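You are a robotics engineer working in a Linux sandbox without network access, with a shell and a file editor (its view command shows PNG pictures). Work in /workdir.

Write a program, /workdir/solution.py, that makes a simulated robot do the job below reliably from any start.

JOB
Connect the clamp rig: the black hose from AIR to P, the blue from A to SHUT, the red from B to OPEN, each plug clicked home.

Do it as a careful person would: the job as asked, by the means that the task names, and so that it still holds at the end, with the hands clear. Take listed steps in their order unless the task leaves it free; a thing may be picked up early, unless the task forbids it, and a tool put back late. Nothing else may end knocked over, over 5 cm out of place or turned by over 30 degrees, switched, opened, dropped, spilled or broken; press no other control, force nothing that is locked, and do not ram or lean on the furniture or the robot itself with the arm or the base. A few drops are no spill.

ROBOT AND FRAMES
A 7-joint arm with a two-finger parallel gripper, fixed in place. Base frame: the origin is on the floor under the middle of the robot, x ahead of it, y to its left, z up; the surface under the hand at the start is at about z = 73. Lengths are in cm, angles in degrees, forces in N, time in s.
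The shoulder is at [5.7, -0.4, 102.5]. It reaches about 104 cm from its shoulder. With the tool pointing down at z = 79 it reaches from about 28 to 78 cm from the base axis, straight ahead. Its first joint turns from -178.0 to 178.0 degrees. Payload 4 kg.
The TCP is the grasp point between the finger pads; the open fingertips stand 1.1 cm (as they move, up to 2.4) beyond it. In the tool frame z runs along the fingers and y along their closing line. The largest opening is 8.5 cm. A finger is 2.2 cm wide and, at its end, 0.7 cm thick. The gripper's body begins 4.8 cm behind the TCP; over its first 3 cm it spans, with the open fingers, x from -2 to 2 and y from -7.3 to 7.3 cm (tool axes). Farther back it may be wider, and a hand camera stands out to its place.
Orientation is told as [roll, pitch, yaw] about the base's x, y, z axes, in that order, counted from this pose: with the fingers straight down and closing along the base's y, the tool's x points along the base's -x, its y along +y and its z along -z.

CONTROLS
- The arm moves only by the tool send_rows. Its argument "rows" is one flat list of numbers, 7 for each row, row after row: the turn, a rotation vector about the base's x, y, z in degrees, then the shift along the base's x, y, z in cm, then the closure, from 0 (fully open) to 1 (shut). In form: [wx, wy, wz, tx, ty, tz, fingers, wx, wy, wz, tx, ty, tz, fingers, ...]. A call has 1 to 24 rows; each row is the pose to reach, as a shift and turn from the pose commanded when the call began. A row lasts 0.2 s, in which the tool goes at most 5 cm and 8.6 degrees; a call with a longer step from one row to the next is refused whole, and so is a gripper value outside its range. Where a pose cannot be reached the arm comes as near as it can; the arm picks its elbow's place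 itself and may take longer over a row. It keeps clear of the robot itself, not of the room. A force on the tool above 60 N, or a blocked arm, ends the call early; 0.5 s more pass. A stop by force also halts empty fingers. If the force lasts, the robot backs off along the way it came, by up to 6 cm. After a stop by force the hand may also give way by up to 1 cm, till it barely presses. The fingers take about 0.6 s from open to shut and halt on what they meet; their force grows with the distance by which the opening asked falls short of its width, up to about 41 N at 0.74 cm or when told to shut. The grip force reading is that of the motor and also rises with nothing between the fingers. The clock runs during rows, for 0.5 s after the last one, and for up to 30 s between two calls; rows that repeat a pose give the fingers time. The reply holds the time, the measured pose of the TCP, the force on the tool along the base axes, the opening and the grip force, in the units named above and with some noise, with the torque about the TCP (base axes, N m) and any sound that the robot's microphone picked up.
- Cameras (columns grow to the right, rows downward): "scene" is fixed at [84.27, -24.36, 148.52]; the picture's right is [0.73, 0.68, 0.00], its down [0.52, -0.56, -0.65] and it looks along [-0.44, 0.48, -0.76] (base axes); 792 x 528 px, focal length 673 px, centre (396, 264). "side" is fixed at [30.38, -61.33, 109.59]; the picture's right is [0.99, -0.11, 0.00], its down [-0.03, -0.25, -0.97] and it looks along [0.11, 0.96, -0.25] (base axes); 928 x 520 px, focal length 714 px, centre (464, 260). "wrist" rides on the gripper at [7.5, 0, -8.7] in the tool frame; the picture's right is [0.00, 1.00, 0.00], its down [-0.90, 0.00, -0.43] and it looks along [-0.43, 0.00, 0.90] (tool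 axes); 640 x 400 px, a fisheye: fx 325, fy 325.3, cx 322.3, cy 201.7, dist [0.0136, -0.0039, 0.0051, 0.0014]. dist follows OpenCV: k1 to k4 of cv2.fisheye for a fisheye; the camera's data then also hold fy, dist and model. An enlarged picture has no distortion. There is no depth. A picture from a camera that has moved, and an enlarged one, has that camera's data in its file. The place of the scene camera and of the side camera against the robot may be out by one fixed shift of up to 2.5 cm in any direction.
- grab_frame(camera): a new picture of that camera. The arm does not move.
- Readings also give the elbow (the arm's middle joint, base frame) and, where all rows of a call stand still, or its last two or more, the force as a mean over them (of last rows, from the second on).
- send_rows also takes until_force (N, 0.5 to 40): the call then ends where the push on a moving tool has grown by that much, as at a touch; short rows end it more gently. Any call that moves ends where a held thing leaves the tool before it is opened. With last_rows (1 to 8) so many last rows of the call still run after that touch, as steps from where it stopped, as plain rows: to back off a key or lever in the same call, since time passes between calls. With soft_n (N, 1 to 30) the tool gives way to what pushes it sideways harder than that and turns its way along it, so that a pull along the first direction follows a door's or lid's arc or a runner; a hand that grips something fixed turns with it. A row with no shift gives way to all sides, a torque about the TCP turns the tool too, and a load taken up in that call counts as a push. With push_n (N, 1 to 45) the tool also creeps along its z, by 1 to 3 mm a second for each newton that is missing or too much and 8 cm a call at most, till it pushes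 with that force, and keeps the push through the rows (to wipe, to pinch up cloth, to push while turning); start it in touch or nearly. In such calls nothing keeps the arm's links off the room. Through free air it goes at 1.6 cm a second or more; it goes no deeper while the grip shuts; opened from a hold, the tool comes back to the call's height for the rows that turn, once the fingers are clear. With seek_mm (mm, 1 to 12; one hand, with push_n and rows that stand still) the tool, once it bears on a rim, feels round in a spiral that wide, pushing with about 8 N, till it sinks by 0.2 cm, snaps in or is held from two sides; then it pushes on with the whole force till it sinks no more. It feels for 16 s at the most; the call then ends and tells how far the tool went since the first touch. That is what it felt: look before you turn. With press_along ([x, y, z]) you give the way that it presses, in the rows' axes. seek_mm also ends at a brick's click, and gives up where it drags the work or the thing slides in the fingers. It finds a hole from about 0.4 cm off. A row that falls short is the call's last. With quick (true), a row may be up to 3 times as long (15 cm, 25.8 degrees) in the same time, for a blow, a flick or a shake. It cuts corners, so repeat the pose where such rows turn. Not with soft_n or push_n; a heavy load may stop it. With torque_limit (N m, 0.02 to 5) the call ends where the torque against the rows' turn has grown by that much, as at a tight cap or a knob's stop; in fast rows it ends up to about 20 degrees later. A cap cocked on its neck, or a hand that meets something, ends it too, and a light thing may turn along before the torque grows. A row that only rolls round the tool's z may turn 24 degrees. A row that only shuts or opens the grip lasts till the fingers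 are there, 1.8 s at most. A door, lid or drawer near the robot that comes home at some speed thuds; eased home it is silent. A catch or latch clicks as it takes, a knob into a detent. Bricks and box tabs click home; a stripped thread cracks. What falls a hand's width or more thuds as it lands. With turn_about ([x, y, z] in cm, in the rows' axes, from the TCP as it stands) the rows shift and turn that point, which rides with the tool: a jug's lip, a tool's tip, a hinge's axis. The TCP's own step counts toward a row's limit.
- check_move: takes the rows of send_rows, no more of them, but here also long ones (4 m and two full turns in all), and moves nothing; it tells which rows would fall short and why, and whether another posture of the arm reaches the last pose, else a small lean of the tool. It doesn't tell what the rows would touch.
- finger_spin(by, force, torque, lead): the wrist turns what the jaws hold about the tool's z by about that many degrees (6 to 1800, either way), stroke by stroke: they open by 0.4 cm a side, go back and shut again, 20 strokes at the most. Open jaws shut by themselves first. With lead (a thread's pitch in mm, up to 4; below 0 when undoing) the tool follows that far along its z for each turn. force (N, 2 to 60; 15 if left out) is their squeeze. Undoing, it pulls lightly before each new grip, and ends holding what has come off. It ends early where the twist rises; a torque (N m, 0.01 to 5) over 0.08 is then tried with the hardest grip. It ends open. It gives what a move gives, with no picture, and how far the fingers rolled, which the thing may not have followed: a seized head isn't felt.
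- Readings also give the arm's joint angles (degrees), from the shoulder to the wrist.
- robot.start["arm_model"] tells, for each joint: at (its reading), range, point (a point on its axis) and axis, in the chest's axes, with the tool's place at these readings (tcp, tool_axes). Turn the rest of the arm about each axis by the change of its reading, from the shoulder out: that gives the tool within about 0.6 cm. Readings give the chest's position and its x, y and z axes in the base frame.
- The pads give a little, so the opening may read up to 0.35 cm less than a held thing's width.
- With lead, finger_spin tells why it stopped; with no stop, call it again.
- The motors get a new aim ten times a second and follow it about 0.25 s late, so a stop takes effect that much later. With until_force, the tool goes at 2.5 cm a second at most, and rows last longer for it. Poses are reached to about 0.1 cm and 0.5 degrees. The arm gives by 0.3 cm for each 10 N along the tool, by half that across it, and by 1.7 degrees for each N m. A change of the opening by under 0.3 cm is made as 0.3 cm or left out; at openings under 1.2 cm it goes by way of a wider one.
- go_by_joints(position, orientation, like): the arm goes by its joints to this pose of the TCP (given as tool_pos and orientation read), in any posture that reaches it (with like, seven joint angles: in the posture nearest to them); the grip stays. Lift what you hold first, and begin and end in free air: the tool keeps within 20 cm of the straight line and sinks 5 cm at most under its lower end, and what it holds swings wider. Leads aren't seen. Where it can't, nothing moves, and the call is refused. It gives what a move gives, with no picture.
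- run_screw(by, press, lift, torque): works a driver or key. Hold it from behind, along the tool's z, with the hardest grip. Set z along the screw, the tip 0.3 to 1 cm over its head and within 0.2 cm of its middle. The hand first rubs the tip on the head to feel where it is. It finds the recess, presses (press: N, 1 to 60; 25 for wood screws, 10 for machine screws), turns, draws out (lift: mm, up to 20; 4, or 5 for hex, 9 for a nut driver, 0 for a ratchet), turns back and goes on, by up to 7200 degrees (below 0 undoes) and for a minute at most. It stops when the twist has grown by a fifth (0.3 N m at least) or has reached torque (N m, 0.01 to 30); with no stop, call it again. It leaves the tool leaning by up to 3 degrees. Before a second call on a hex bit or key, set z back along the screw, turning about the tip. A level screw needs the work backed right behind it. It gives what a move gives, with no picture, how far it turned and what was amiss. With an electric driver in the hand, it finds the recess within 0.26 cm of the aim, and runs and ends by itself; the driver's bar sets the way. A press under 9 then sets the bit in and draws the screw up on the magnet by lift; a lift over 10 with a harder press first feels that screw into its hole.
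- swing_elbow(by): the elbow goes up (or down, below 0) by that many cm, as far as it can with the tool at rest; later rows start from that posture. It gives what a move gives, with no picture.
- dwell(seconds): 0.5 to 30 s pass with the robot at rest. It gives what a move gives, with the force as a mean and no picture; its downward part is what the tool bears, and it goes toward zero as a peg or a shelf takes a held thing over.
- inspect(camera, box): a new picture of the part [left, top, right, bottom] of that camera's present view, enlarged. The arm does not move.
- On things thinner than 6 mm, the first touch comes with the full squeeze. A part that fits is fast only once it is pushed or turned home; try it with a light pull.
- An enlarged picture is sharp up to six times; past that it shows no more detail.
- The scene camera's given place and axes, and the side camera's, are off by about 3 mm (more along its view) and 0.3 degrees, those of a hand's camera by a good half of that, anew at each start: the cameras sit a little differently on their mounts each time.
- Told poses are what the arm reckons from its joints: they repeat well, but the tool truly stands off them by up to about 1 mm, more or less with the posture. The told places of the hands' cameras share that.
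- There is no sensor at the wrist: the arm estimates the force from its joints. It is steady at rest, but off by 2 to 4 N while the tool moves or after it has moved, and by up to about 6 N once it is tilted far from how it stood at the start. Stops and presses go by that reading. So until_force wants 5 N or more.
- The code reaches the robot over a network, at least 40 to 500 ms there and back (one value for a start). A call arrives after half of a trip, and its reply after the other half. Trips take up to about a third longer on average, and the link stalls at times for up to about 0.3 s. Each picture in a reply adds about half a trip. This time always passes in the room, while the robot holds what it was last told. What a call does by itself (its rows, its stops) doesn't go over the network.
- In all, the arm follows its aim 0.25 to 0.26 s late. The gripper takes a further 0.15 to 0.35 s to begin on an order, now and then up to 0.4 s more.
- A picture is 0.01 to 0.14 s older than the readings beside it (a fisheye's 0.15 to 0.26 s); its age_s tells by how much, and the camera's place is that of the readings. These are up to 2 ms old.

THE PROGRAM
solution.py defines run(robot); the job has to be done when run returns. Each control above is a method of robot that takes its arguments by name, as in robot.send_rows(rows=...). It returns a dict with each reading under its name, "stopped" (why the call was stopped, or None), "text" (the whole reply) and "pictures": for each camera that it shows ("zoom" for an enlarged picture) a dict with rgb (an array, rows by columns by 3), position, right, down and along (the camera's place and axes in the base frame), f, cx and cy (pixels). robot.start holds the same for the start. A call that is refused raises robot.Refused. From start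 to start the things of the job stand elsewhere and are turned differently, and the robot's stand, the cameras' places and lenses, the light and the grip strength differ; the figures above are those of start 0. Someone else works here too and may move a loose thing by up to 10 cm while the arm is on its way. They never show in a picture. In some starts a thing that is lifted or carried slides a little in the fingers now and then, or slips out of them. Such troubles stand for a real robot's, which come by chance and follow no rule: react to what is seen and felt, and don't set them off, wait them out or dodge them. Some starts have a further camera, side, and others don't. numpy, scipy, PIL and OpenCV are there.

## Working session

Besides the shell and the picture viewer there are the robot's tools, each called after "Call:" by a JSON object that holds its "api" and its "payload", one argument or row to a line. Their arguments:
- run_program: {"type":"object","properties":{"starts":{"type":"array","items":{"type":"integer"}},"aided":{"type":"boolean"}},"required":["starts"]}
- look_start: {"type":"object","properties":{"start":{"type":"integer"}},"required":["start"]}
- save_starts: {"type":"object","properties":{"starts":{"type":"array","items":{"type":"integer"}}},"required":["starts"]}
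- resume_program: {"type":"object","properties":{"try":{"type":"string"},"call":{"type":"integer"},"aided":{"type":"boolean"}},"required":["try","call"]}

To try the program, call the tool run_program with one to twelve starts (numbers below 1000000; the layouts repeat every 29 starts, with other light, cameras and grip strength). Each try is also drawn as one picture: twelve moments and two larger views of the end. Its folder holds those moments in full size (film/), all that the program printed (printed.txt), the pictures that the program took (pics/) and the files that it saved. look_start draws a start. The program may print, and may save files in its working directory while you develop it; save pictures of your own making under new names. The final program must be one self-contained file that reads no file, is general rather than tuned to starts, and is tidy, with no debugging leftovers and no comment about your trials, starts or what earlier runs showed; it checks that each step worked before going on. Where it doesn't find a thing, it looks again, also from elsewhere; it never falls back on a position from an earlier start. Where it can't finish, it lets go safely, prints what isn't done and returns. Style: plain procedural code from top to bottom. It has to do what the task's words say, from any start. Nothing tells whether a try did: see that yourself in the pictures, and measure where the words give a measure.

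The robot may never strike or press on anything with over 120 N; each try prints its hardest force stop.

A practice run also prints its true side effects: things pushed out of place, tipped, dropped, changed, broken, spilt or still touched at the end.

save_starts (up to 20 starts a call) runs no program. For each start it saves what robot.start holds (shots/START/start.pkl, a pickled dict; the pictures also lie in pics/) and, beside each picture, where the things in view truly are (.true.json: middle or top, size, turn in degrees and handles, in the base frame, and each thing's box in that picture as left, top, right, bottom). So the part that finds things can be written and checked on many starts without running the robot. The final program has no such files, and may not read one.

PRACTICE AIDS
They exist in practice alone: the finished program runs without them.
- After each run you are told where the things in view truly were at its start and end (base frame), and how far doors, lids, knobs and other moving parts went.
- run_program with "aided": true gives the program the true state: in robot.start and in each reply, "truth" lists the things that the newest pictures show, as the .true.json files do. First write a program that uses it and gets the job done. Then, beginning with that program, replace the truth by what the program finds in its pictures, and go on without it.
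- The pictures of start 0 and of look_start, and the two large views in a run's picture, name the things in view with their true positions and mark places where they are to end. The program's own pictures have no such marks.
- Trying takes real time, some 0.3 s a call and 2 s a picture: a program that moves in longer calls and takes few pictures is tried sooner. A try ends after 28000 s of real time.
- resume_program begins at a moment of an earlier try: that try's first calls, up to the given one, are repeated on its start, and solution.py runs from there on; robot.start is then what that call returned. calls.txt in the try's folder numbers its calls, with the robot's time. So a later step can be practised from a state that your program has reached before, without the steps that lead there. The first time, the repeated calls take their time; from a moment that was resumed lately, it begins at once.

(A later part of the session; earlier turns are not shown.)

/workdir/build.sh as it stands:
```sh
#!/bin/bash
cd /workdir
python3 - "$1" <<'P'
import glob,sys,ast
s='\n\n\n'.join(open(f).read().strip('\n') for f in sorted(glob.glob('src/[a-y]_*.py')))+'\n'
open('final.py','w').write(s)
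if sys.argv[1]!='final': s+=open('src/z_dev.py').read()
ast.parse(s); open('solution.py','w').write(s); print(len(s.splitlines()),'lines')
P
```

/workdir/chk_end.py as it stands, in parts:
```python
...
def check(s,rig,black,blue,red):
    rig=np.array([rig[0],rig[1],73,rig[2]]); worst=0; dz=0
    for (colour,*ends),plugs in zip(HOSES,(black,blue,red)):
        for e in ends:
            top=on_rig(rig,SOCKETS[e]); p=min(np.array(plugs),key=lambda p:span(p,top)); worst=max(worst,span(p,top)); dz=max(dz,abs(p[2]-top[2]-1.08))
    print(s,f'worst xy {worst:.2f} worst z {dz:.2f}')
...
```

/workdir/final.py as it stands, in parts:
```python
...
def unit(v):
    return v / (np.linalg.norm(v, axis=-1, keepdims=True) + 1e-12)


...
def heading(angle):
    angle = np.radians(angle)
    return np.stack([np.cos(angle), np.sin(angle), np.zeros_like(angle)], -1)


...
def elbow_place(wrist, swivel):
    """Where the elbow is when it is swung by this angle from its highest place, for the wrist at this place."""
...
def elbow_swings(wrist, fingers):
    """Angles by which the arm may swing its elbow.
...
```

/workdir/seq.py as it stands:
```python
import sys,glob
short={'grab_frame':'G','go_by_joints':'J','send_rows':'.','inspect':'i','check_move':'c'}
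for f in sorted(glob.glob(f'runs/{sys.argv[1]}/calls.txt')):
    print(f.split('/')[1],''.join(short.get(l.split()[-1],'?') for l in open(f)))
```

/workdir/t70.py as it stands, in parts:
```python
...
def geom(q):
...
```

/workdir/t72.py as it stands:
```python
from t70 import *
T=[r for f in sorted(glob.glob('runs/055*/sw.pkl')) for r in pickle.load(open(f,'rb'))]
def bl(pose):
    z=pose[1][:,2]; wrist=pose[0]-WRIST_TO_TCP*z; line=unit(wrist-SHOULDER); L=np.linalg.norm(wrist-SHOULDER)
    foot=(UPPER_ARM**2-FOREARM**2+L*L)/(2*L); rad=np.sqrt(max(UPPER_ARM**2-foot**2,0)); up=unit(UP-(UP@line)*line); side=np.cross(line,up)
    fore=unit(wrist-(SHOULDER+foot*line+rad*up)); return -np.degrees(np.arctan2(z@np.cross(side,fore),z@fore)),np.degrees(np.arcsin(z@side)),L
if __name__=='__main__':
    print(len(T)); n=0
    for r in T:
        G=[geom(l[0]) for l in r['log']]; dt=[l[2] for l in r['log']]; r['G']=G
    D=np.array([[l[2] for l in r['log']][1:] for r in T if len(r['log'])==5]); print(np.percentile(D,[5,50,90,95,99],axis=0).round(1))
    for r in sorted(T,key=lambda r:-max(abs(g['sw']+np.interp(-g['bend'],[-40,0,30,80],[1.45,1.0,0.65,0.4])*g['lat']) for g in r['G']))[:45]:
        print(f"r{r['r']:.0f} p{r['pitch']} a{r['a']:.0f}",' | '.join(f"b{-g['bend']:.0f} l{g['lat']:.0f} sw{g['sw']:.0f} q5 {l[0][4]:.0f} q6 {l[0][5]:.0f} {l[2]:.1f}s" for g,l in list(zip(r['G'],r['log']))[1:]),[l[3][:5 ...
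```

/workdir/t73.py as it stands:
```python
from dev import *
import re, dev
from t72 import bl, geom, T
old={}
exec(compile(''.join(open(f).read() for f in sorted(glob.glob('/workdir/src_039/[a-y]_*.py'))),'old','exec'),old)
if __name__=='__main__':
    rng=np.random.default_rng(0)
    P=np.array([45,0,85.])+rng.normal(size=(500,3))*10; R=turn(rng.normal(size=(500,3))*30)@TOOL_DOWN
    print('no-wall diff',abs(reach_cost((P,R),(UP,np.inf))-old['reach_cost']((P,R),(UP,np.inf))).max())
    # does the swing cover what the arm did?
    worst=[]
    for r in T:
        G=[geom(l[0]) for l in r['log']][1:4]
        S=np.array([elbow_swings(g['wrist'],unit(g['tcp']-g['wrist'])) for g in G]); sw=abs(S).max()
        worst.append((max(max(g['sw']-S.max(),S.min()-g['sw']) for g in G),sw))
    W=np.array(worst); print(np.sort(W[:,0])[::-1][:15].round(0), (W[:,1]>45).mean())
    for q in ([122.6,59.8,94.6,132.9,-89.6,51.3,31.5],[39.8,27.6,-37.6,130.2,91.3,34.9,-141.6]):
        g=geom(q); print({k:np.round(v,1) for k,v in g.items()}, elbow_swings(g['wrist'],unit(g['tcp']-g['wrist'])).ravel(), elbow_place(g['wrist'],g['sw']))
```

View /workdir/runs/056_start2024/film.png

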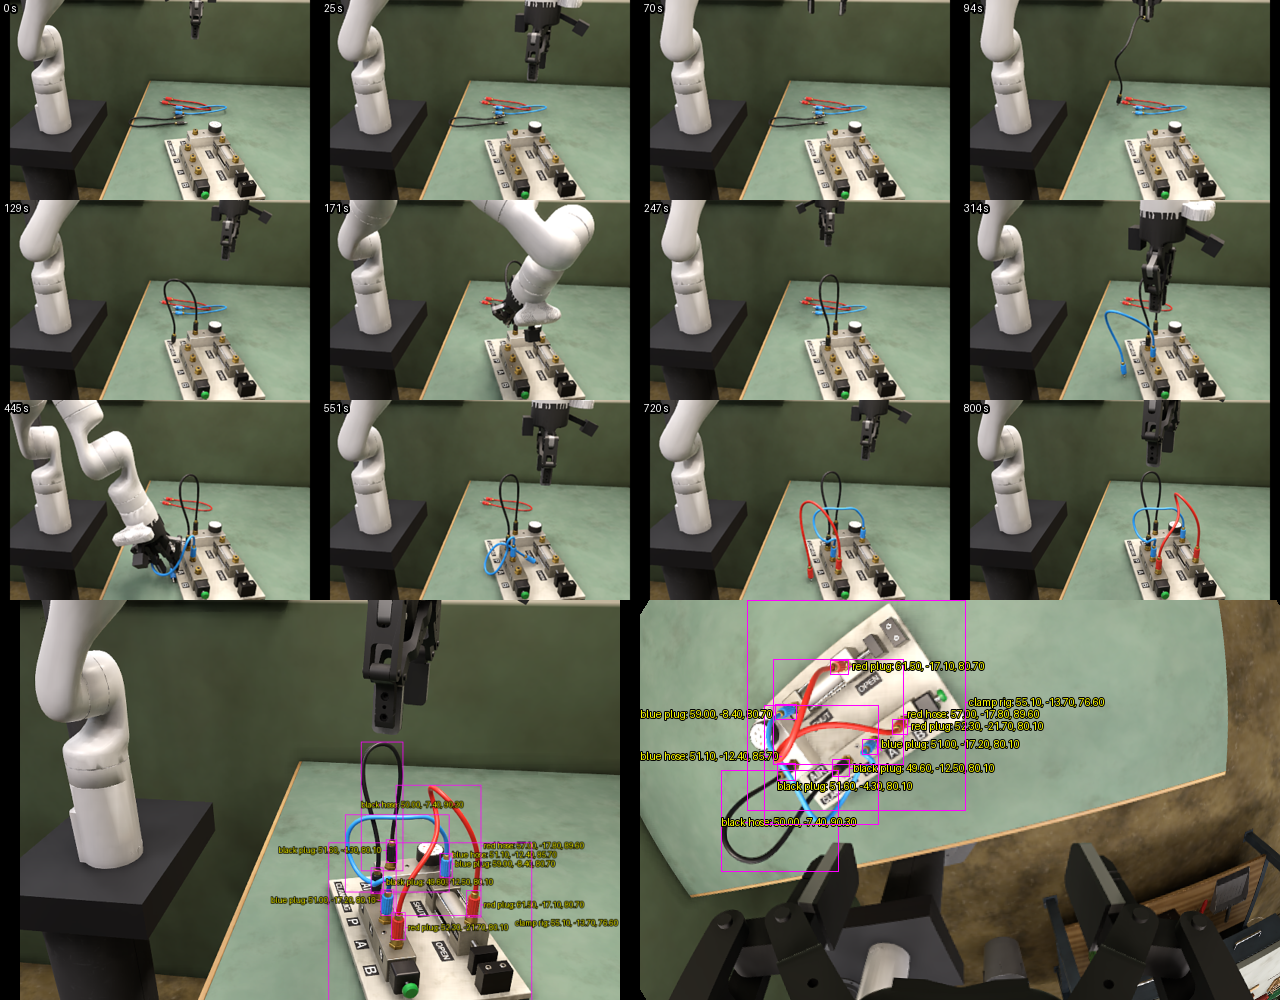

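```bash
cd /workdir && cat > t76.py <<'P'
from t73 import *
rows=[]
for d in sorted(glob.glob('runs/0[235]*')):
    if not os.path.exists(d+'/log.txt') or d<'runs/022': continue
    wall=None
    for l in open(d+'/log.txt'):
        m=re.search(r'wall \((\S+), (\S+)\)',l)
        if m: wall=(heading(float(m.group(1))),float(m.group(2)))
        m=re.search(r' q\[([-\d ]+)\]',l)
        if m and wall:
            q=[float(x) for x in m.group(1).split()]; g=geom(q); S=elbow_swings(g['wrist'],unit(g['tcp']-g['wrist']))
            pg=min(wall[1]-elbow_place(g['wrist'],s)@wall[0] for s in S)
            rows.append((pg,d[5:],int(d.split('start')[1])%29,wall[1]-g['elbow']@wall[0],g,S.ravel()))
for pg,run,lay,gap,g,S in sorted(rows,key=lambda r:r[0])[:25]: print(run,lay,f"pred {pg:.0f} real {gap:.0f} sw {g['sw']:.0f} range {S[0]:.0f}..{S[-1]:.0f} bend {-g['bend']:.0f} lat {g['lat']:.0f} L {g['L']:.0f}")
print('outside'); 
for pg,run,lay,gap,g,S in rows:
    if not S[0]-3<g['sw']<S[-1]+3: print(run,lay,f"pred {pg:.0f} real {gap:.0f} sw {g['sw']:.0f} range {S[0]:.0f}..{S[-1]:.0f} bend {-g['bend']:.0f} lat {g['lat']:.0f} L {g['L']:.0f}")
print(len(rows))
P
python3 t76.py
```

```text
030_start242 10 pred 8 real 27 sw -23 range -85..85 bend -18 lat 17 L 30
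034_start416 10 pred 8 real 28 sw -22 range -85..85 bend -19 lat 18 L 30
027_start213 10 pred 9 real 26 sw -27 range -85..85 bend -19 lat 18 L 29
025_start209 6 pred 10 real 51 sw 21 range -78..78 bend -25 lat -14 L 33
036_start541 19 pred 10 real 35 sw -13 range -85..85 bend 6 lat 29 L 32
032_start313 23 pred 10 real 33 sw -17 range -85..85 bend -1 lat 18 L 31
036_start541 19 pred 10 real 35 sw -10 range -75..75 bend 12 lat 25 L 34
030_start238 6 pred 10 real 53 sw 23 range -82..82 bend -27 lat -15 L 32
036_start541 19 pred 11 real 15 sw -60 range -85..85 bend -21 lat 37 L 31
035_start473 9 pred 11 real 26 sw -30 range -85..85 bend -20 lat 22 L 27
028_start212 9 pred 12 real 34 sw -10 range -85..85 bend -8 lat 42 L 26
027_start212 9 pred 12 real 35 sw -17 range -85..85 bend -3 lat 15 L 30
029_start230 27 pred 12 real 18 sw -42 range -85..85 bend -63 lat 29 L 29
034_start422 16 pred 12 real 25 sw -14 range -85..85 bend 21 lat 54 L 32
030_start241 9 pred 12 real 28 sw -28 range -85..85 bend -19 lat 21 L 28
027_start219 16 pred 12 real 33 sw -2 range -85..85 bend 18 lat 49 L 32
036_start498 5 pred 12 real 53 sw 20 range -74..74 bend -33 lat -14 L 29
034_start422 16 pred 13 real 28 sw -28 range -85..85 bend -32 lat 19 L 28
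056_start2017 16 pred 13 real 28 sw -28 range -85..85 bend -25 lat 19 L 29
035_start470 6 pred 13 real 49 sw 18 range -61..61 bend -14 lat -12 L 34
024_start106 19 pred 13 real 46 sw 15 range -55..55 bend -15 lat -11 L 32
027_start219 16 pred 13 real 31 sw -22 range -85..85 bend -32 lat 18 L 28
035_start483 19 pred 13 real 21 sw -19 range -40..40 bend 20 lat 21 L 47
029_start224 21 pred 14 real 21 sw -48 range -80..40 bend -1 lat 50 L 37
032_start309 19 pred 14 real 22 sw -15 range -40..40 bend 45 lat 33 L 51
outside
035_start472 8 pred 86 real 100 sw 66 range -40..40 bend 76 lat -47 L 48
1751
```

```bash
cd /workdir && ./build.sh final && awk 'length>120' solution.py; python3 -m pyflakes solution.py 2>&1 | head; diff final_039.py solution.py; cp solution.py final_057.py; md5sum solution.py; grep -nE "truth|open\(|pickle|start[ _]?[0-9]" solution.py
```

```text
1341 lines
python3.13: No module named pyflakes
652,654c652,653
< def reach_cost(pose, wall):
<     """0 where the arm takes the pose with ease, and 20 or more where it cannot or would meet the wall."""
<     wrist = pose[0] - WRIST_TO_TCP * pose[1][..., 2]
---
> def elbow_place(wrist, swivel):
>     """Where the elbow is when it is swung by this angle from its highest place, for the wrist at this place."""
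658,665c657,680
<     upward = unit(UP - dot(UP, line) * line)
<     bend, farthest = 180, np.maximum(pose[0] @ wall[0], wrist @ wall[0])
<     for swivel in (-40, -20, 0, 20, 40):
<         out = np.cos(np.radians(swivel)) * upward + np.sin(np.radians(swivel)) * np.cross(line, upward)
<         elbow = SHOULDER + foot * line + radius * out
<         bend = np.minimum(bend, angle_between(wrist - elbow, pose[1][..., 2]) + 0.15 * abs(swivel))
<         farthest = np.maximum(farthest, elbow @ wall[0])
<     return (np.interp(length[..., 0], [25, 26, 33, 67, 72, 73], [22, 2, 0, 0, 1, 21])
---
>     aside, swivel = unit(np.cross(line, UP)), np.radians(swivel)
>     return SHOULDER + foot * line + radius * (np.cos(swivel) * np.cross(aside, line) + np.sin(swivel) * aside)
> 
> 
> def elbow_swings(wrist, fingers):
>     """Angles by which the arm may swing its elbow.
> 
>     A wrist that is straight or bent back, and leans aside, draws the elbow far out: near the shoulder, either way.
>     """
>     forearm, aside = unit(wrist - elbow_place(wrist, 0)), unit(np.cross(wrist - SHOULDER, UP))
>     bend = np.degrees(np.arctan2(dot(fingers, np.cross(forearm, aside)), dot(fingers, forearm)))
>     lean = np.degrees(np.arcsin(dot(fingers, aside))) * ramp(bend, 25, 12)
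>     wild = 85 * ramp(abs(lean), 3, 15) * ramp(np.linalg.norm(wrist - SHOULDER, axis=-1, keepdims=True), 38, 34)
>     return np.linspace(-np.maximum(wild, np.clip(2 * lean, 40, 80)), np.maximum(wild, np.clip(-2 * lean, 40, 80)), 5)
> 
> 
> def reach_cost(pose, wall):
>     """0 where the arm takes the pose with ease, and 20 or more where it cannot or would meet the wall."""
>     fingers = pose[1][..., 2]
>     wrist = pose[0] - WRIST_TO_TCP * fingers
>     bend = np.min([angle_between(wrist - elbow_place(wrist, swing), fingers) + 0.15 * abs(swing)
>                    for swing in (-40, -20, 0, 20, 40)], 0)
>     parts = [pose[0], wrist] + [elbow_place(wrist, swing) for swing in elbow_swings(wrist, fingers)]
>     return (np.interp(np.linalg.norm(wrist - SHOULDER, axis=-1), [25, 26, 33, 67, 72, 73], [22, 2, 0, 0, 1, 21])
667c682
<             + np.interp(wall[1] - farthest, [9, 12, 17], [22, 3, 0]))
---
>             + np.interp(wall[1] - np.max([part @ wall[0] for part in parts], 0), [9, 12, 17], [22, 3, 0]))
8b0fd4fbc5b8fd29a9c232b07ce0413e  solution.py
```

Call:
{"api": "run_program", "payload": {
  "starts": [3000,3001,3002,3003,3004,3005,3006,3007,3008,3009,3010,3011]
}}

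```text
start 3000: the program ran to its end; ended at 717 s after 389 calls; force stops 0; side effects: none; picture: runs/057_start3000/film.png
truly, at the start (base frame, cm): black hose middle [47.1, 25.2, 73.5]; black plug middle [57.4, 28.0, 73.9], turned -74.0 degrees; black plug middle [57.6, 23.7, 73.7], turned -86.0 degrees; blue hose middle [55.7, 33.1, 73.5]; blue plug middle [45.3, 30.6, 73.9], turned 104.0 degrees; blue plug middle [45.3, 34.8, 73.7], turned 92.0 degrees; red hose middle [52.5, 46.6, 73.5]; red plug middle [44.7, 39.3, 73.9], turned 134.0 degrees; red plug middle [42.5, 42.9, 73.7], turned 122.0 degrees
truly, at the end (base frame, cm): black hose middle [49.2, 3.3, 90.3]; black plug middle [49.6, -0.6, 80.1], turned 32.0 degrees; black plug middle [50.8, 7.7, 80.1], turned -35.0 degrees; blue hose middle [54.4, 1.5, 89.3]; blue plug middle [51.4, -5.0, 80.1], turned 149.0 degrees; blue plug middle [58.6, 4.4, 80.7], turned -3.0 degrees; red hose middle [57.5, -7.1, 90.5]; red plug middle [61.9, -4.0, 80.7], turned 119.0 degrees; red plug middle [53.2, -9.5, 80.1], turned 106.0 degrees; clamp rig middle [55.3, -1.3, 76.6], turned -68.0 degrees
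All six plugs are clicked home.

start 3001: the program ran to its end; ended at 543 s after 306 calls; force stops 0; side effects: none; picture: runs/057_start3001/film.png
truly, at the start (base frame, cm): black hose middle [33.4, 27.5, 73.9]; black plug middle [43.7, 24.6, 73.9], turned -101.0 degrees; black plug middle [41.7, 21.0, 73.7], turned -117.0 degrees; blue hose middle [45.7, 33.0, 73.5]; blue plug middle [35.3, 30.9, 73.9], turned 99.0 degrees; blue plug middle [35.2, 35.0, 73.7], turned 91.0 degrees; red hose middle [44.8, 39.2, 73.7]; red plug middle [34.2, 38.3, 73.9], turned 97.0 degrees; red plug middle [34.6, 42.4, 73.7], turned 85.0 degrees; clamp rig middle [47.5, -0.9, 76.6], turned -70.0 degrees
truly, at the end (base frame, cm): black hose middle [43.5, 3.3, 90.2]; black plug middle [43.4, 8.2, 80.1], turned 136.0 degrees; black plug middle [41.9, -0.1, 80.1], turned -174.0 degrees; blue hose middle [46.6, 1.9, 89.4]; blue plug middle [43.5, -4.6, 80.1], turned 168.0 degrees; blue plug middle [51.1, 4.6, 80.7], turned -4.0 degrees; red hose middle [49.6, -5.0, 89.6]; red plug middle [45.1, -9.1, 80.1], turned 148.0 degrees; red plug middle [54.1, -3.9, 80.6], turned -74.0 degrees; clamp rig middle [47.5, -0.9, 76.6], turned -70.0 degrees
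All six plugs are clicked home.

start 3002: the program ran to its end; ended at 679 s after 342 calls; force stops 0; side effects: none; picture: runs/057_start3002/film.png
truly, at the start (base frame, cm): black hose middle [32.5, 10.2, 73.5]; black plug middle [40.8, 16.9, 73.9], turned -50.0 degrees; black plug middle [42.8, 13.0, 73.7], turned -63.0 degrees; blue hose middle [50.7, 23.0, 73.5]; blue plug middle [40.3, 20.6, 73.9], turned 104.0 degrees; blue plug middle [40.2, 24.8, 73.7], turned 92.0 degrees; red hose middle [50.2, 33.7, 73.5]; red plug middle [40.6, 28.9, 73.9], turned 118.0 degrees; red plug middle [39.6, 33.1, 73.7], turned 105.0 degrees; clamp rig middle [50.3, -10.2, 76.6], turned -66.0 degrees
truly, at the end (base frame, cm): black hose middle [46.0, -6.1, 90.2]; black plug middle [45.5, -1.4, 80.1], turned 131.0 degrees; black plug middle [44.6, -9.7, 80.1], turned -164.0 degrees; blue hose middle [49.2, -7.5, 89.1]; blue plug middle [46.5, -14.1, 80.1], turned 141.0 degrees; blue plug middle [53.4, -4.5, 80.7], turned -7.0 degrees; red hose middle [52.8, -14.1, 89.5]; red plug middle [48.5, -18.5, 80.1], turned 127.0 degrees; red plug middle [57.0, -12.8, 80.7], turned -44.0 degrees; clamp rig middle [50.3, -10.2, 76.6], turned -66.0 degrees
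All six plugs are clicked home.

start 3003: the program ran to its end; ended at 687 s after 341 calls; force stops 0; side effects: none; picture: runs/057_start3003/film.png
truly, at the start (base frame, cm): black hose middle [40.6, 16.7, 73.6]; black plug middle [50.9, 19.6, 73.9], turned -75.0 degrees; black plug middle [51.0, 15.4, 73.7], turned -85.0 degrees; blue hose middle [50.7, 23.7, 73.6]; blue plug middle [40.3, 20.8, 73.9], turned 105.0 degrees; blue plug middle [40.2, 25.0, 73.7], turned 95.0 degrees; red hose middle [49.9, 31.1, 73.5]; red plug middle [39.8, 27.6, 73.9], turned 110.0 degrees; red plug middle [39.3, 31.9, 73.7], turned 98.0 degrees; clamp rig middle [47.6, -4.4, 76.6], turned -93.0 degrees
truly, at the end (base frame, cm): black hose middle [44.6, 3.2, 90.1]; black plug middle [42.8, -1.4, 80.1], turned -49.0 degrees; black plug middle [47.4, 5.6, 80.1], turned -58.0 degrees; blue hose middle [48.2, -1.7, 89.6]; blue plug middle [42.6, -6.2, 80.1], turned 146.0 degrees; blue plug middle [53.1, -0.7, 80.7], turned -57.0 degrees; red hose middle [48.0, -9.3, 89.8]; red plug middle [42.3, -10.9, 80.1], turned 127.0 degrees; red plug middle [52.5, -9.7, 80.7], turned -101.0 degrees; clamp rig middle [47.7, -4.4, 76.6], turned -93.0 degrees
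All six plugs are clicked home.

start 3004: the program ran to its end; ended at 845 s after 445 calls; force stops 0; side effects: none; picture: runs/057_start3004/film.png
truly, at the start (base frame, cm): black hose middle [36.8, 23.5, 73.5]; black plug middle [47.1, 20.4, 73.7], turned -73.0 degrees; black plug middle [45.2, 17.0, 73.7], turned -119.0 degrees; blue hose middle [45.9, 28.7, 74.6]; blue plug middle [36.4, 22.8, 73.7], turned 98.0 degrees; blue plug middle [35.2, 30.3, 73.7], turned 95.0 degrees; red hose middle [47.0, 32.5, 73.9]; red plug middle [36.5, 34.4, 73.8], turned 77.0 degrees; red plug middle [38.0, 38.2, 73.7], turned 69.0 degrees; clamp rig middle [44.3, -2.6, 76.6], turned -63.0 degrees
truly, at the end (base frame, cm): black hose middle [38.7, 1.4, 90.5]; black plug middle [39.1, 5.9, 80.1], turned 95.0 degrees; black plug middle [38.7, -2.5, 80.1], turned -159.0 degrees; blue hose middle [43.0, -0.4, 89.0]; blue plug middle [47.1, 3.3, 80.7], turned 156.0 degrees; blue plug middle [40.9, -6.7, 80.1], turned -30.0 degrees; red hose middle [47.4, -7.0, 90.0]; red plug middle [51.2, -4.7, 80.7], turned 139.0 degrees; red plug middle [43.1, -11.0, 80.1], turned -22.0 degrees; clamp rig middle [44.3, -2.6, 76.6], turned -63.0 degrees
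All six plugs are clicked home.

start 3005: the program ran to its end; ended at 634 s after 309 calls; force stops 0; side effects: none; picture: runs/057_start3005/film.png
truly, at the start (base frame, cm): black hose middle [36.9, 30.0, 73.5]; black plug middle [47.2, 32.9, 73.9], turned -73.0 degrees; black plug middle [47.5, 28.7, 73.7], turned -85.0 degrees; blue hose middle [50.7, 38.0, 73.5]; blue plug middle [40.3, 35.6, 73.9], turned 104.0 degrees; blue plug middle [40.2, 39.9, 73.7], turned 92.0 degrees; red hose middle [51.6, 45.8, 73.5]; red plug middle [41.3, 43.0, 73.9], turned 106.0 degrees; red plug middle [41.1, 47.3, 73.7], turned 94.0 degrees; clamp rig middle [50.8, 5.0, 76.6], turned -75.0 degrees
truly, at the end (base frame, cm): black hose middle [47.0, 9.8, 90.3]; black plug middle [47.4, 14.4, 80.1], turned 137.0 degrees; black plug middle [45.3, 6.3, 80.1], turned 179.0 degrees; blue hose middle [50.3, 7.6, 89.5]; blue plug middle [46.5, 1.7, 80.1], turned 157.0 degrees; blue plug middle [54.8, 10.2, 80.7], turned -28.0 degrees; red hose middle [52.3, -0.4, 89.7]; red plug middle [47.8, -2.9, 80.1], turned 146.0 degrees; red plug middle [57.1, 1.5, 80.7], turned -148.0 degrees; clamp rig middle [50.8, 5.0, 76.6], turned -75.0 degrees
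All six plugs are clicked home.

start 3006: the program ran to its end; ended at 668 s after 351 calls; force stops 0; side effects: none; picture: runs/057_start3006/film.png
truly, at the start (base frame, cm): black hose middle [27.1, 26.9, 73.5]; black plug middle [32.5, 36.1, 73.9], turned -29.0 degrees; black plug middle [35.7, 33.2, 73.7], turned -42.0 degrees; blue hose middle [33.9, 44.9, 73.6]; blue plug middle [28.0, 36.0, 73.9], turned 147.0 degrees; blue plug middle [24.9, 39.0, 73.7], turned 135.0 degrees; red hose middle [30.4, 49.2, 73.6]; red plug middle [21.7, 42.9, 73.7], turned 111.0 degrees; red plug middle [20.2, 46.6, 73.7], turned 114.0 degrees
truly, at the end (base frame, cm): black hose middle [49.0, 22.6, 90.4]; black plug middle [50.4, 19.1, 80.1], turned 63.0 degrees; black plug middle [49.1, 27.3, 80.1], turned -3.0 degrees; blue hose middle [53.3, 22.5, 88.6]; blue plug middle [53.4, 15.3, 80.1], turned 167.0 degrees; blue plug middle [57.5, 26.4, 80.7], turned -20.0 degrees; red hose middle [59.1, 15.9, 89.5]; red plug middle [63.2, 19.5, 80.7], turned -1.0 degrees; red plug middle [56.5, 11.6, 80.1], turned -51.0 degrees; clamp rig middle [56.0, 20.1, 76.6], turned -51.0 degrees
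All six plugs are clicked home.

start 3007: the program ran to its end; ended at 559 s after 308 calls; force stops 0; side effects: none; picture: runs/057_start3007/film.png
truly, at the start (base frame, cm): black hose middle [33.3, 21.2, 73.5]; black plug middle [44.0, 21.7, 73.9], turned -87.0 degrees; black plug middle [43.3, 17.4, 73.7], turned -99.0 degrees; blue hose middle [50.7, 28.1, 73.5]; blue plug middle [40.3, 25.6, 73.9], turned 104.0 degrees; blue plug middle [40.3, 29.8, 73.7], turned 92.0 degrees; red hose middle [46.8, 36.8, 73.5]; red plug middle [36.6, 33.5, 73.9], turned 109.0 degrees; red plug middle [36.2, 37.8, 73.7], turned 97.0 degrees
truly, at the end (base frame, cm): black hose middle [46.4, -0.3, 90.3]; black plug middle [47.8, 4.2, 80.1], turned 127.0 degrees; black plug middle [44.2, -3.4, 80.1], turned 168.0 degrees; blue hose middle [49.3, -3.0, 89.4]; blue plug middle [44.7, -8.2, 80.1], turned 148.0 degrees; blue plug middle [54.3, -1.2, 80.7], turned -56.0 degrees; red hose middle [50.7, -10.2, 89.8]; red plug middle [45.1, -13.0, 80.1], turned 139.0 degrees; red plug middle [55.1, -10.2, 80.7], turned -65.0 degrees; clamp rig middle [49.5, -5.6, 76.6], turned -85.0 degrees
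All six plugs are clicked home.

start 3008: the program ran to its end; ended at 643 s after 309 calls; force stops 0; side effects: none; picture: runs/057_start3008/film.png
truly, at the start (base frame, cm): black hose middle [33.0, 27.8, 73.5]; black plug middle [39.3, 36.5, 73.9], turned -35.0 degrees; black plug middle [42.2, 33.2, 73.7], turned -48.0 degrees; blue hose middle [40.8, 45.1, 73.5]; blue plug middle [35.2, 35.9, 73.9], turned 149.0 degrees; blue plug middle [32.1, 38.9, 73.7], turned 137.0 degrees; red hose middle [33.8, 52.2, 73.5]; red plug middle [30.5, 42.0, 73.9], turned 163.0 degrees; red plug middle [26.9, 44.2, 73.7], turned 151.0 degrees; clamp rig middle [61.6, 22.3, 76.6], turned -58.0 degrees
truly, at the end (base frame, cm): black hose middle [56.4, 26.0, 90.1]; black plug middle [55.6, 30.4, 80.1], turned 127.0 degrees; black plug middle [55.9, 22.0, 80.1], turned 151.0 degrees; blue hose middle [60.2, 24.7, 89.4]; blue plug middle [58.4, 17.9, 80.1], turned 159.0 degrees; blue plug middle [63.9, 28.4, 80.7], turned 33.0 degrees; red hose middle [64.7, 17.4, 89.6]; red plug middle [61.0, 13.8, 80.1], turned 156.0 degrees; red plug middle [68.6, 20.8, 80.7], turned -136.0 degrees; clamp rig middle [61.6, 22.3, 76.6], turned -58.0 degrees
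All six plugs are clicked home.

start 3009: the program ran to its end; ended at 532 s after 306 calls; force stops 0; side effects: none; picture: runs/057_start3009/film.png
truly, at the start (base frame, cm): black hose middle [40.4, 29.8, 73.5]; black plug middle [51.0, 28.7, 73.7], turned -116.0 degrees; black plug middle [49.8, 24.9, 73.8], turned -90.0 degrees; blue hose middle [51.0, 31.7, 74.0]; blue plug middle [41.4, 25.3, 74.2], turned 120.0 degrees; blue plug middle [40.1, 34.8, 73.7], turned 90.0 degrees; red hose middle [52.5, 39.0, 73.5]; red plug middle [42.0, 37.8, 73.9], turned 97.0 degrees; red plug middle [42.2, 41.9, 73.7], turned 87.0 degrees; clamp rig middle [47.4, 5.3, 76.6], turned -101.0 degrees
truly, at the end (base frame, cm): black hose middle [45.9, 11.1, 90.2]; black plug middle [43.0, 8.9, 80.1], turned -66.0 degrees; black plug middle [48.5, 15.2, 80.1], turned -169.0 degrees; blue hose middle [47.8, 7.7, 89.3]; blue plug middle [42.1, 4.2, 80.1], turned 131.0 degrees; blue plug middle [53.2, 8.2, 80.7], turned -86.0 degrees; red hose middle [46.9, 0.6, 89.8]; red plug middle [41.2, -0.5, 80.1], turned 139.0 degrees; red plug middle [51.5, -0.6, 80.7], turned -113.0 degrees; clamp rig middle [47.4, 5.3, 76.6], turned -101.0 degrees
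All six plugs are clicked home.

start 3010: the program ran to its end; ended at 638 s after 309 calls; force stops 0; side effects: none; picture: runs/057_start3010/film.png
truly, at the start (base frame, cm): black hose middle [36.3, 8.4, 73.5]; black plug middle [46.1, 12.7, 73.9], turned -65.0 degrees; black plug middle [46.9, 8.5, 73.7], turned -78.0 degrees; blue hose middle [55.6, 19.3, 74.1]; blue plug middle [45.4, 15.6, 73.9], turned 113.0 degrees; blue plug middle [45.3, 20.1, 73.8], turned 104.0 degrees; red hose middle [50.2, 23.1, 73.7]; red plug middle [39.6, 24.0, 73.8], turned 81.0 degrees; red plug middle [40.7, 28.0, 73.7], turned 74.0 degrees
truly, at the end (base frame, cm): black hose middle [49.8, -8.7, 90.4]; black plug middle [49.6, -12.5, 80.1], turned 41.0 degrees; black plug middle [51.5, -4.4, 80.1], turned -35.0 degrees; blue hose middle [54.3, -10.5, 88.8]; blue plug middle [51.0, -17.1, 80.1], turned 111.0 degrees; blue plug middle [59.0, -8.4, 80.7], turned -32.0 degrees; red hose middle [57.0, -17.7, 89.5]; red plug middle [52.3, -21.7, 80.1], turned 110.0 degrees; red plug middle [61.5, -17.1, 80.7], turned -65.0 degrees; clamp rig middle [55.1, -13.7, 76.6], turned -74.0 degrees
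All six plugs are clicked home.

start 3011: the program ran to its end; ended at 704 s after 377 calls; force stops 0; side effects: none; picture: runs/057_start3011/film.png
truly, at the start (base frame, cm): black hose middle [45.6, 32.7, 73.9]; black plug middle [56.1, 34.1, 73.9], turned -82.0 degrees; black plug middle [55.9, 30.1, 73.7], turned -93.0 degrees; blue hose middle [55.7, 37.8, 73.9]; blue plug middle [45.2, 36.2, 73.8], turned 99.0 degrees; blue plug middle [45.2, 40.2, 73.7], turned 90.0 degrees; red hose middle [56.5, 42.8, 73.6]; red plug middle [45.9, 44.4, 73.7], turned 68.0 degrees; red plug middle [47.3, 48.2, 73.7], turned 69.0 degrees; clamp rig middle [52.8, 0.9, 76.6], turned -78.0 degrees
truly, at the end (base frame, cm): black hose middle [47.7, 6.8, 90.2]; black plug middle [47.3, 2.6, 80.1], turned 2.0 degrees; black plug middle [50.0, 10.5, 80.1], turned -54.0 degrees; blue hose middle [51.6, 4.2, 88.8]; blue plug middle [48.3, -2.1, 80.1], turned 136.0 degrees; blue plug middle [57.1, 5.9, 80.7], turned -45.0 degrees; red hose middle [54.0, -3.3, 89.5]; red plug middle [58.9, -2.9, 80.6], turned 61.0 degrees; red plug middle [49.3, -6.8, 80.1], turned -86.0 degrees; clamp rig middle [52.8, 0.9, 76.6], turned -78.0 degrees
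All six plugs are clicked home.
```

```bash
cd /workdir && cat > c57.py <<'P'
from chk_end import check
check(3000,(55.3,-1.3,-68),[(49.6,-.6,80.1),(50.8,7.7,80.1)],[(51.4,-5,80.1),(58.6,4.4,80.7)],[(61.9,-4,80.7),(53.2,-9.5,80.1)])
check(3001,(47.5,-.9,-70),[(43.4,8.2,80.1),(41.9,-.1,80.1)],[(43.5,-4.6,80.1),(51.1,4.6,80.7)],[(45.1,-9.1,80.1),(54.1,-3.9,80.6)])
check(3002,(50.3,-10.2,-66),[(45.5,-1.4,80.1),(44.6,-9.7,80.1)],[(46.5,-14.1,80.1),(53.4,-4.5,80.7)],[(48.5,-18.5,80.1),(57,-12.8,80.7)])
check(3003,(47.7,-4.4,-93),[(42.8,-1.4,80.1),(47.4,5.6,80.1)],[(42.6,-6.2,80.1),(53.1,-.7,80.7)],[(42.3,-10.9,80.1),(52.5,-9.7,80.7)])
check(3004,(44.3,-2.6,-63),[(39.1,5.9,80.1),(38.7,-2.5,80.1)],[(47.1,3.3,80.7),(40.9,-6.7,80.1)],[(51.2,-4.7,80.7),(43.1,-11,80.1)])
check(3005,(50.8,5,-75),[(47.4,14.4,80.1),(45.3,6.3,80.1)],[(46.5,1.7,80.1),(54.8,10.2,80.7)],[(47.8,-2.9,80.1),(57.1,1.5,80.7)])
check(3006,(56,20.1,-51),[(50.4,19.1,80.1),(49.1,27.3,80.1)],[(53.4,15.3,80.1),(57.5,26.4,80.7)],[(63.2,19.5,80.7),(56.5,11.6,80.1)])
check(3007,(49.5,-5.6,-85),[(47.8,4.2,80.1),(44.2,-3.4,80.1)],[(44.7,-8.2,80.1),(54.3,-1.2,80.7)],[(45.1,-13,80.1),(55.1,-10.2,80.7)])
check(3008,(61.6,22.3,-58),[(55.6,30.4,80.1),(55.9,22,80.1)],[(58.4,17.9,80.1),(63.9,28.4,80.7)],[(61,13.8,80.1),(68.6,20.8,80.7)])
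check(3009,(47.4,5.3,-101),[(43,8.9,80.1),(48.5,15.2,80.1)],[(42.1,4.2,80.1),(53.2,8.2,80.7)],[(41.2,-.5,80.1),(51.5,-.6,80.7)])
check(3010,(55.1,-13.7,-74),[(49.6,-12.5,80.1),(51.5,-4.4,80.1)],[(51,-17.1,80.1),(59,-8.4,80.7)],[(52.3,-21.7,80.1),(61.5,-17.1,80.7)])
check(3011,(52.8,.9,-78),[(47.3,2.6,80.1),(50,10.5,80.1)],[(48.3,-2.1,80.1),(57.1,5.9,80.7)],[(58.9,-2.9,80.6),(49.3,-6.8,80.1)])
P
python3 c57.py; python3 seq.py "057_*"; head -12 runs/057_start3000/calls.txt
```

```text
3000 worst xy 0.21 worst z 0.02
3001 worst xy 0.14 worst z 0.08
3002 worst xy 0.16 worst z 0.02
3003 worst xy 0.18 worst z 0.02
3004 worst xy 0.22 worst z 0.02
3005 worst xy 0.18 worst z 0.02
3006 worst xy 0.19 worst z 0.02
3007 worst xy 0.12 worst z 0.02
3008 worst xy 0.17 worst z 0.02
3009 worst xy 0.15 worst z 0.02
3010 worst xy 0.22 worst z 0.02
3011 worst xy 0.18 worst z 0.08
057_start3000 G..J.i.i.i.i.i.iJ.G.G.GJ.i.i.iJcJc..i.....J..i.i.ii............J.i.i.iJ.i.i.iJc..i......i.i.ii............J.i.i.iJ.G.G.GJ.i.i.iJcJc..i.....J..i.i.ii............J.i.i.iJ.i.i.iJc..i.......i.i.ii............J.i.i.iJ.G.G.GJ.i.i.iJ..i..........J.i.i.iJ.G.G.GJ.i.i.iJcJc..i.....J..i..J.....J.i.i.iJ.G.G.GJ.i.i.iJcJc..i.....J..i.i.ii............J.i.i.iJ.i.i.iJc..i......i.i.ii............J.i.i.i.
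057_start3001 G.J.i.i.i.i.i.iJ.G.G.GJ.i.i.iJcJc..i.....J..i.i.ii...........J.i.i.iJ.i.i.iJc..i......i.i.ii............J.i.i.iJ.G.G.GJ.i.i.iJcJc..i.....J..i.i.ii...........J.i.i.iJ.i.i.iJc..i.......i.i.ii............J.i.i.iJ.G.G.GJ.i.i.iJcJc..i.....J..i.i.ii...........J.i.i.iJ.i.i.iJc..i.......i.i.ii............J.i.i.i.
057_start3002 G.J.i.i.i.i.i.iJ.G.G.GJ.i.i.iJ..i..........J.i.i.iJ.G.G.GJ.i.i.iJcJc..i.....J..i.i.ii...........J.i.i.iJ.i.i.iJc..i......i.i.ii............J.i.i.iJ.G.G.GJ.i.i.iJcJc..i.....J..i.i.ii...........J.i.i.iJ.i.i.iJc..i.......i.i.ii............J.i.i.iJ.G.G.GJ.i.i.iJcJc..i.....J..i.i.ii............J.i.i.iJ.i.i.iJc..i.......i.i.ii............J.i.i.i.
057_start3003 G.J.i.i.i.i.i.iJ.G.G.GJ.i.i.iJcJc..i.....J..i.i.ii...........J.i.i.iJ.i.i.iJc..i......i.i.ii...........J.i.i.iJ.G.G.GJ.i.i.iJcJc..i.....J..i.i.ii............J.i.i.iJ.i.i.iJc..i.......i.i.ii............J.i.i.iJ.G.G.GJ.i.i.iJcJc..i........J.i.i.iJ.G.G.GJ.i.i.iJcJc..i.....J..i.i.ii...........J.i.i.iJ.i.i.iJc..i.......i.i.ii...........J.i.i.i.
057_start3004 G.J.i.i.i.i.i.iJ.G.G.GJ.i.i.iJcJc..i.....J..i.i.ii...........J.i.i.iJ.i.i.iJc..i.......i.i.ii...........J.i.i.iJ.G.G.GJ.i.i.iJ..i..........J.i.i.iJ.G.G.GJ.i.i.iJcJc..i.....J..i.i.ii...........J.i.i.iJ.i.i.iJc..i.......i.i.ii...........J.i.i.iJ.G.G.GJ.i.i.iJ..i..........J.i.i.iJ.G.G.GJ.i.i.iJ..i..........J.i.i.iJ.G.G.GJ.i.i.iJcJc..i.......J.i.i.iJ.G.G.GJ.i.i.iJcJc..i.....J..i.i.ii...........J.i.i.iJ.i.i.iJc..i.......i.i.ii............J.i.i.i.
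057_start3005 G.J.i.i.i.i.i.iJ.G.G.GJ.i.i.iJcJc..i.....J..i.i.ii...........J.i.i.iJ.i.i.iJc..i......i.i.ii............J.i.i.iJ.G.G.GJ.i.i.iJcJc..i.....J..i.i.ii............J.i.i.iJ.i.i.iJc..i.......i.i.ii............J.i.i.iJ.G.G.GJ.i.i.iJcJcJc..i.....J..i.i.ii............J.i.i.iJ.i.i.iJc..i......i.i.ii............J.i.i.i.
057_start3006 G.J.i.i.i.i.i.iJ.G.G.GJ.i.i.iJ.i.i.iJcJc..i.....J..i.i.ii............J.i.i.iJ.i.i.iJc..i......i.i.ii............J.i.i.iJ.G.G.GJ.i.i.iJcJc..i.....J..i.i.ii............J.i.i.iJ.i.i.iJc..i.......i.i.ii............J.i.i.iJ.G.G.GJ.i.i.iJ..i..........J.i.i.iJ.G.G.GJ.i.i.iJcJc..i.....J..i.i.ii............J.i.i.iJ.i.i.iJc..i......i.i.ii.............J.i.i.i.
057_start3007 G..J.i.i.i.i.i.iJ.G.G.GJ.i.i.iJcJc..i.....J..i.i.ii...........J.i.i.iJ.i.i.iJc..i......i.i.ii...........J.i.i.iJ.G.G.GJ.i.i.iJcJc..i.....J..i.i.ii............J.i.i.iJ.i.i.iJc..i.......i.i.ii............J.i.i.iJ.G.G.GJ.i.i.iJcJc..i.....J..i.i.ii............J.i.i.iJ.i.i.iJc..i.......i.i.ii............J.i.i.i.
057_start3008 G.J.i.i.i.i.i.iJ.G.G.GJ.i.i.iJcJc..i.....J..i.i.ii.............J.i.i.iJ.i.i.iJc..i......i.i.ii............J.i.i.iJ.G.G.GJ.i.i.iJcJc..i.....J..i.i.ii............J.i.i.iJ.i.i.iJc..i.......i.i.ii...........J.i.i.iJ.G.G.GJ.i.i.iJcJc..i.....J..i.i.ii.............J.i.i.iJ.i.i.iJc..i......i.i.ii............J.i.i.i.
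057_start3009 G.J.i.i.i.i.i.iJ.G.G.GJ.i.i.iJcJc..i.....J..i.i.ii............J.i.i.iJ.i.i.iJc..i......i.i.ii...........J.i.i.iJ.G.G.GJ.i.i.iJcJc..i.....J..i.i.ii............J.i.i.iJ.i.i.iJc..i.......i.i.ii............J.i.i.iJ.G.G.GJ.i.i.iJcJc..i.....J..i.i.ii...........J.i.i.iJ.i.i.iJc..i......i.i.ii............J.i.i.i.
057_start3010 G..J.i.i.i.i.i.iJ.G.G.GJ.i.i.iJcJc..i.....J..i.i.ii............J.i.i.iJ.i.i.iJc..i......i.i.ii...........J.i.i.iJ.G.G.GJ.i.i.iJcJc..i.....J..i.i.ii...........J.i.i.iJ.i.i.iJc..i.......i.i.ii............J.i.i.iJ.G.G.GJ.i.i.iJcJc..i.....J..i.i.ii............J.i.i.iJ.i.i.iJc..i.......i.i.ii.............J.i.i.i.
057_start3011 G.J.i.i.i.i.i.iJ.G.G.GJ.i.i.iJcJc..i.....J..i.i.ii............J.i.i.iJ.i.i.iJc..i......i.i.ii............J.i.i.iJ.G.G.GJ.i.i.iJcJc..i.....J..i.i.ii...........J.i.i.iJ.i.i.iJc..i.......i.i.ii............J.i.i.iJ.G.G.GJ.i.i.iJ..i..........J.i.i.iJ.G.G.GJ.i.i.iJ..i..........J.i.i.iJ.G.G.GJ.i.i.iJcJc..i.....J..i.i.ii...........J.i.i.iJ.i.i.iJc..i.......i.i.ii............J.i.i.i.
1 0.1 s grab_frame
2 2.0 s send_rows
3 3.0 s send_rows
4 11.6 s go_by_joints
5 12.8 s send_rows
6 12.8 s inspect
7 14.9 s send_rows
8 14.9 s inspect
9 17.0 s send_rows
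10 17.0 s inspect
11 21.2 s send_rows
12 21.3 s inspect
```

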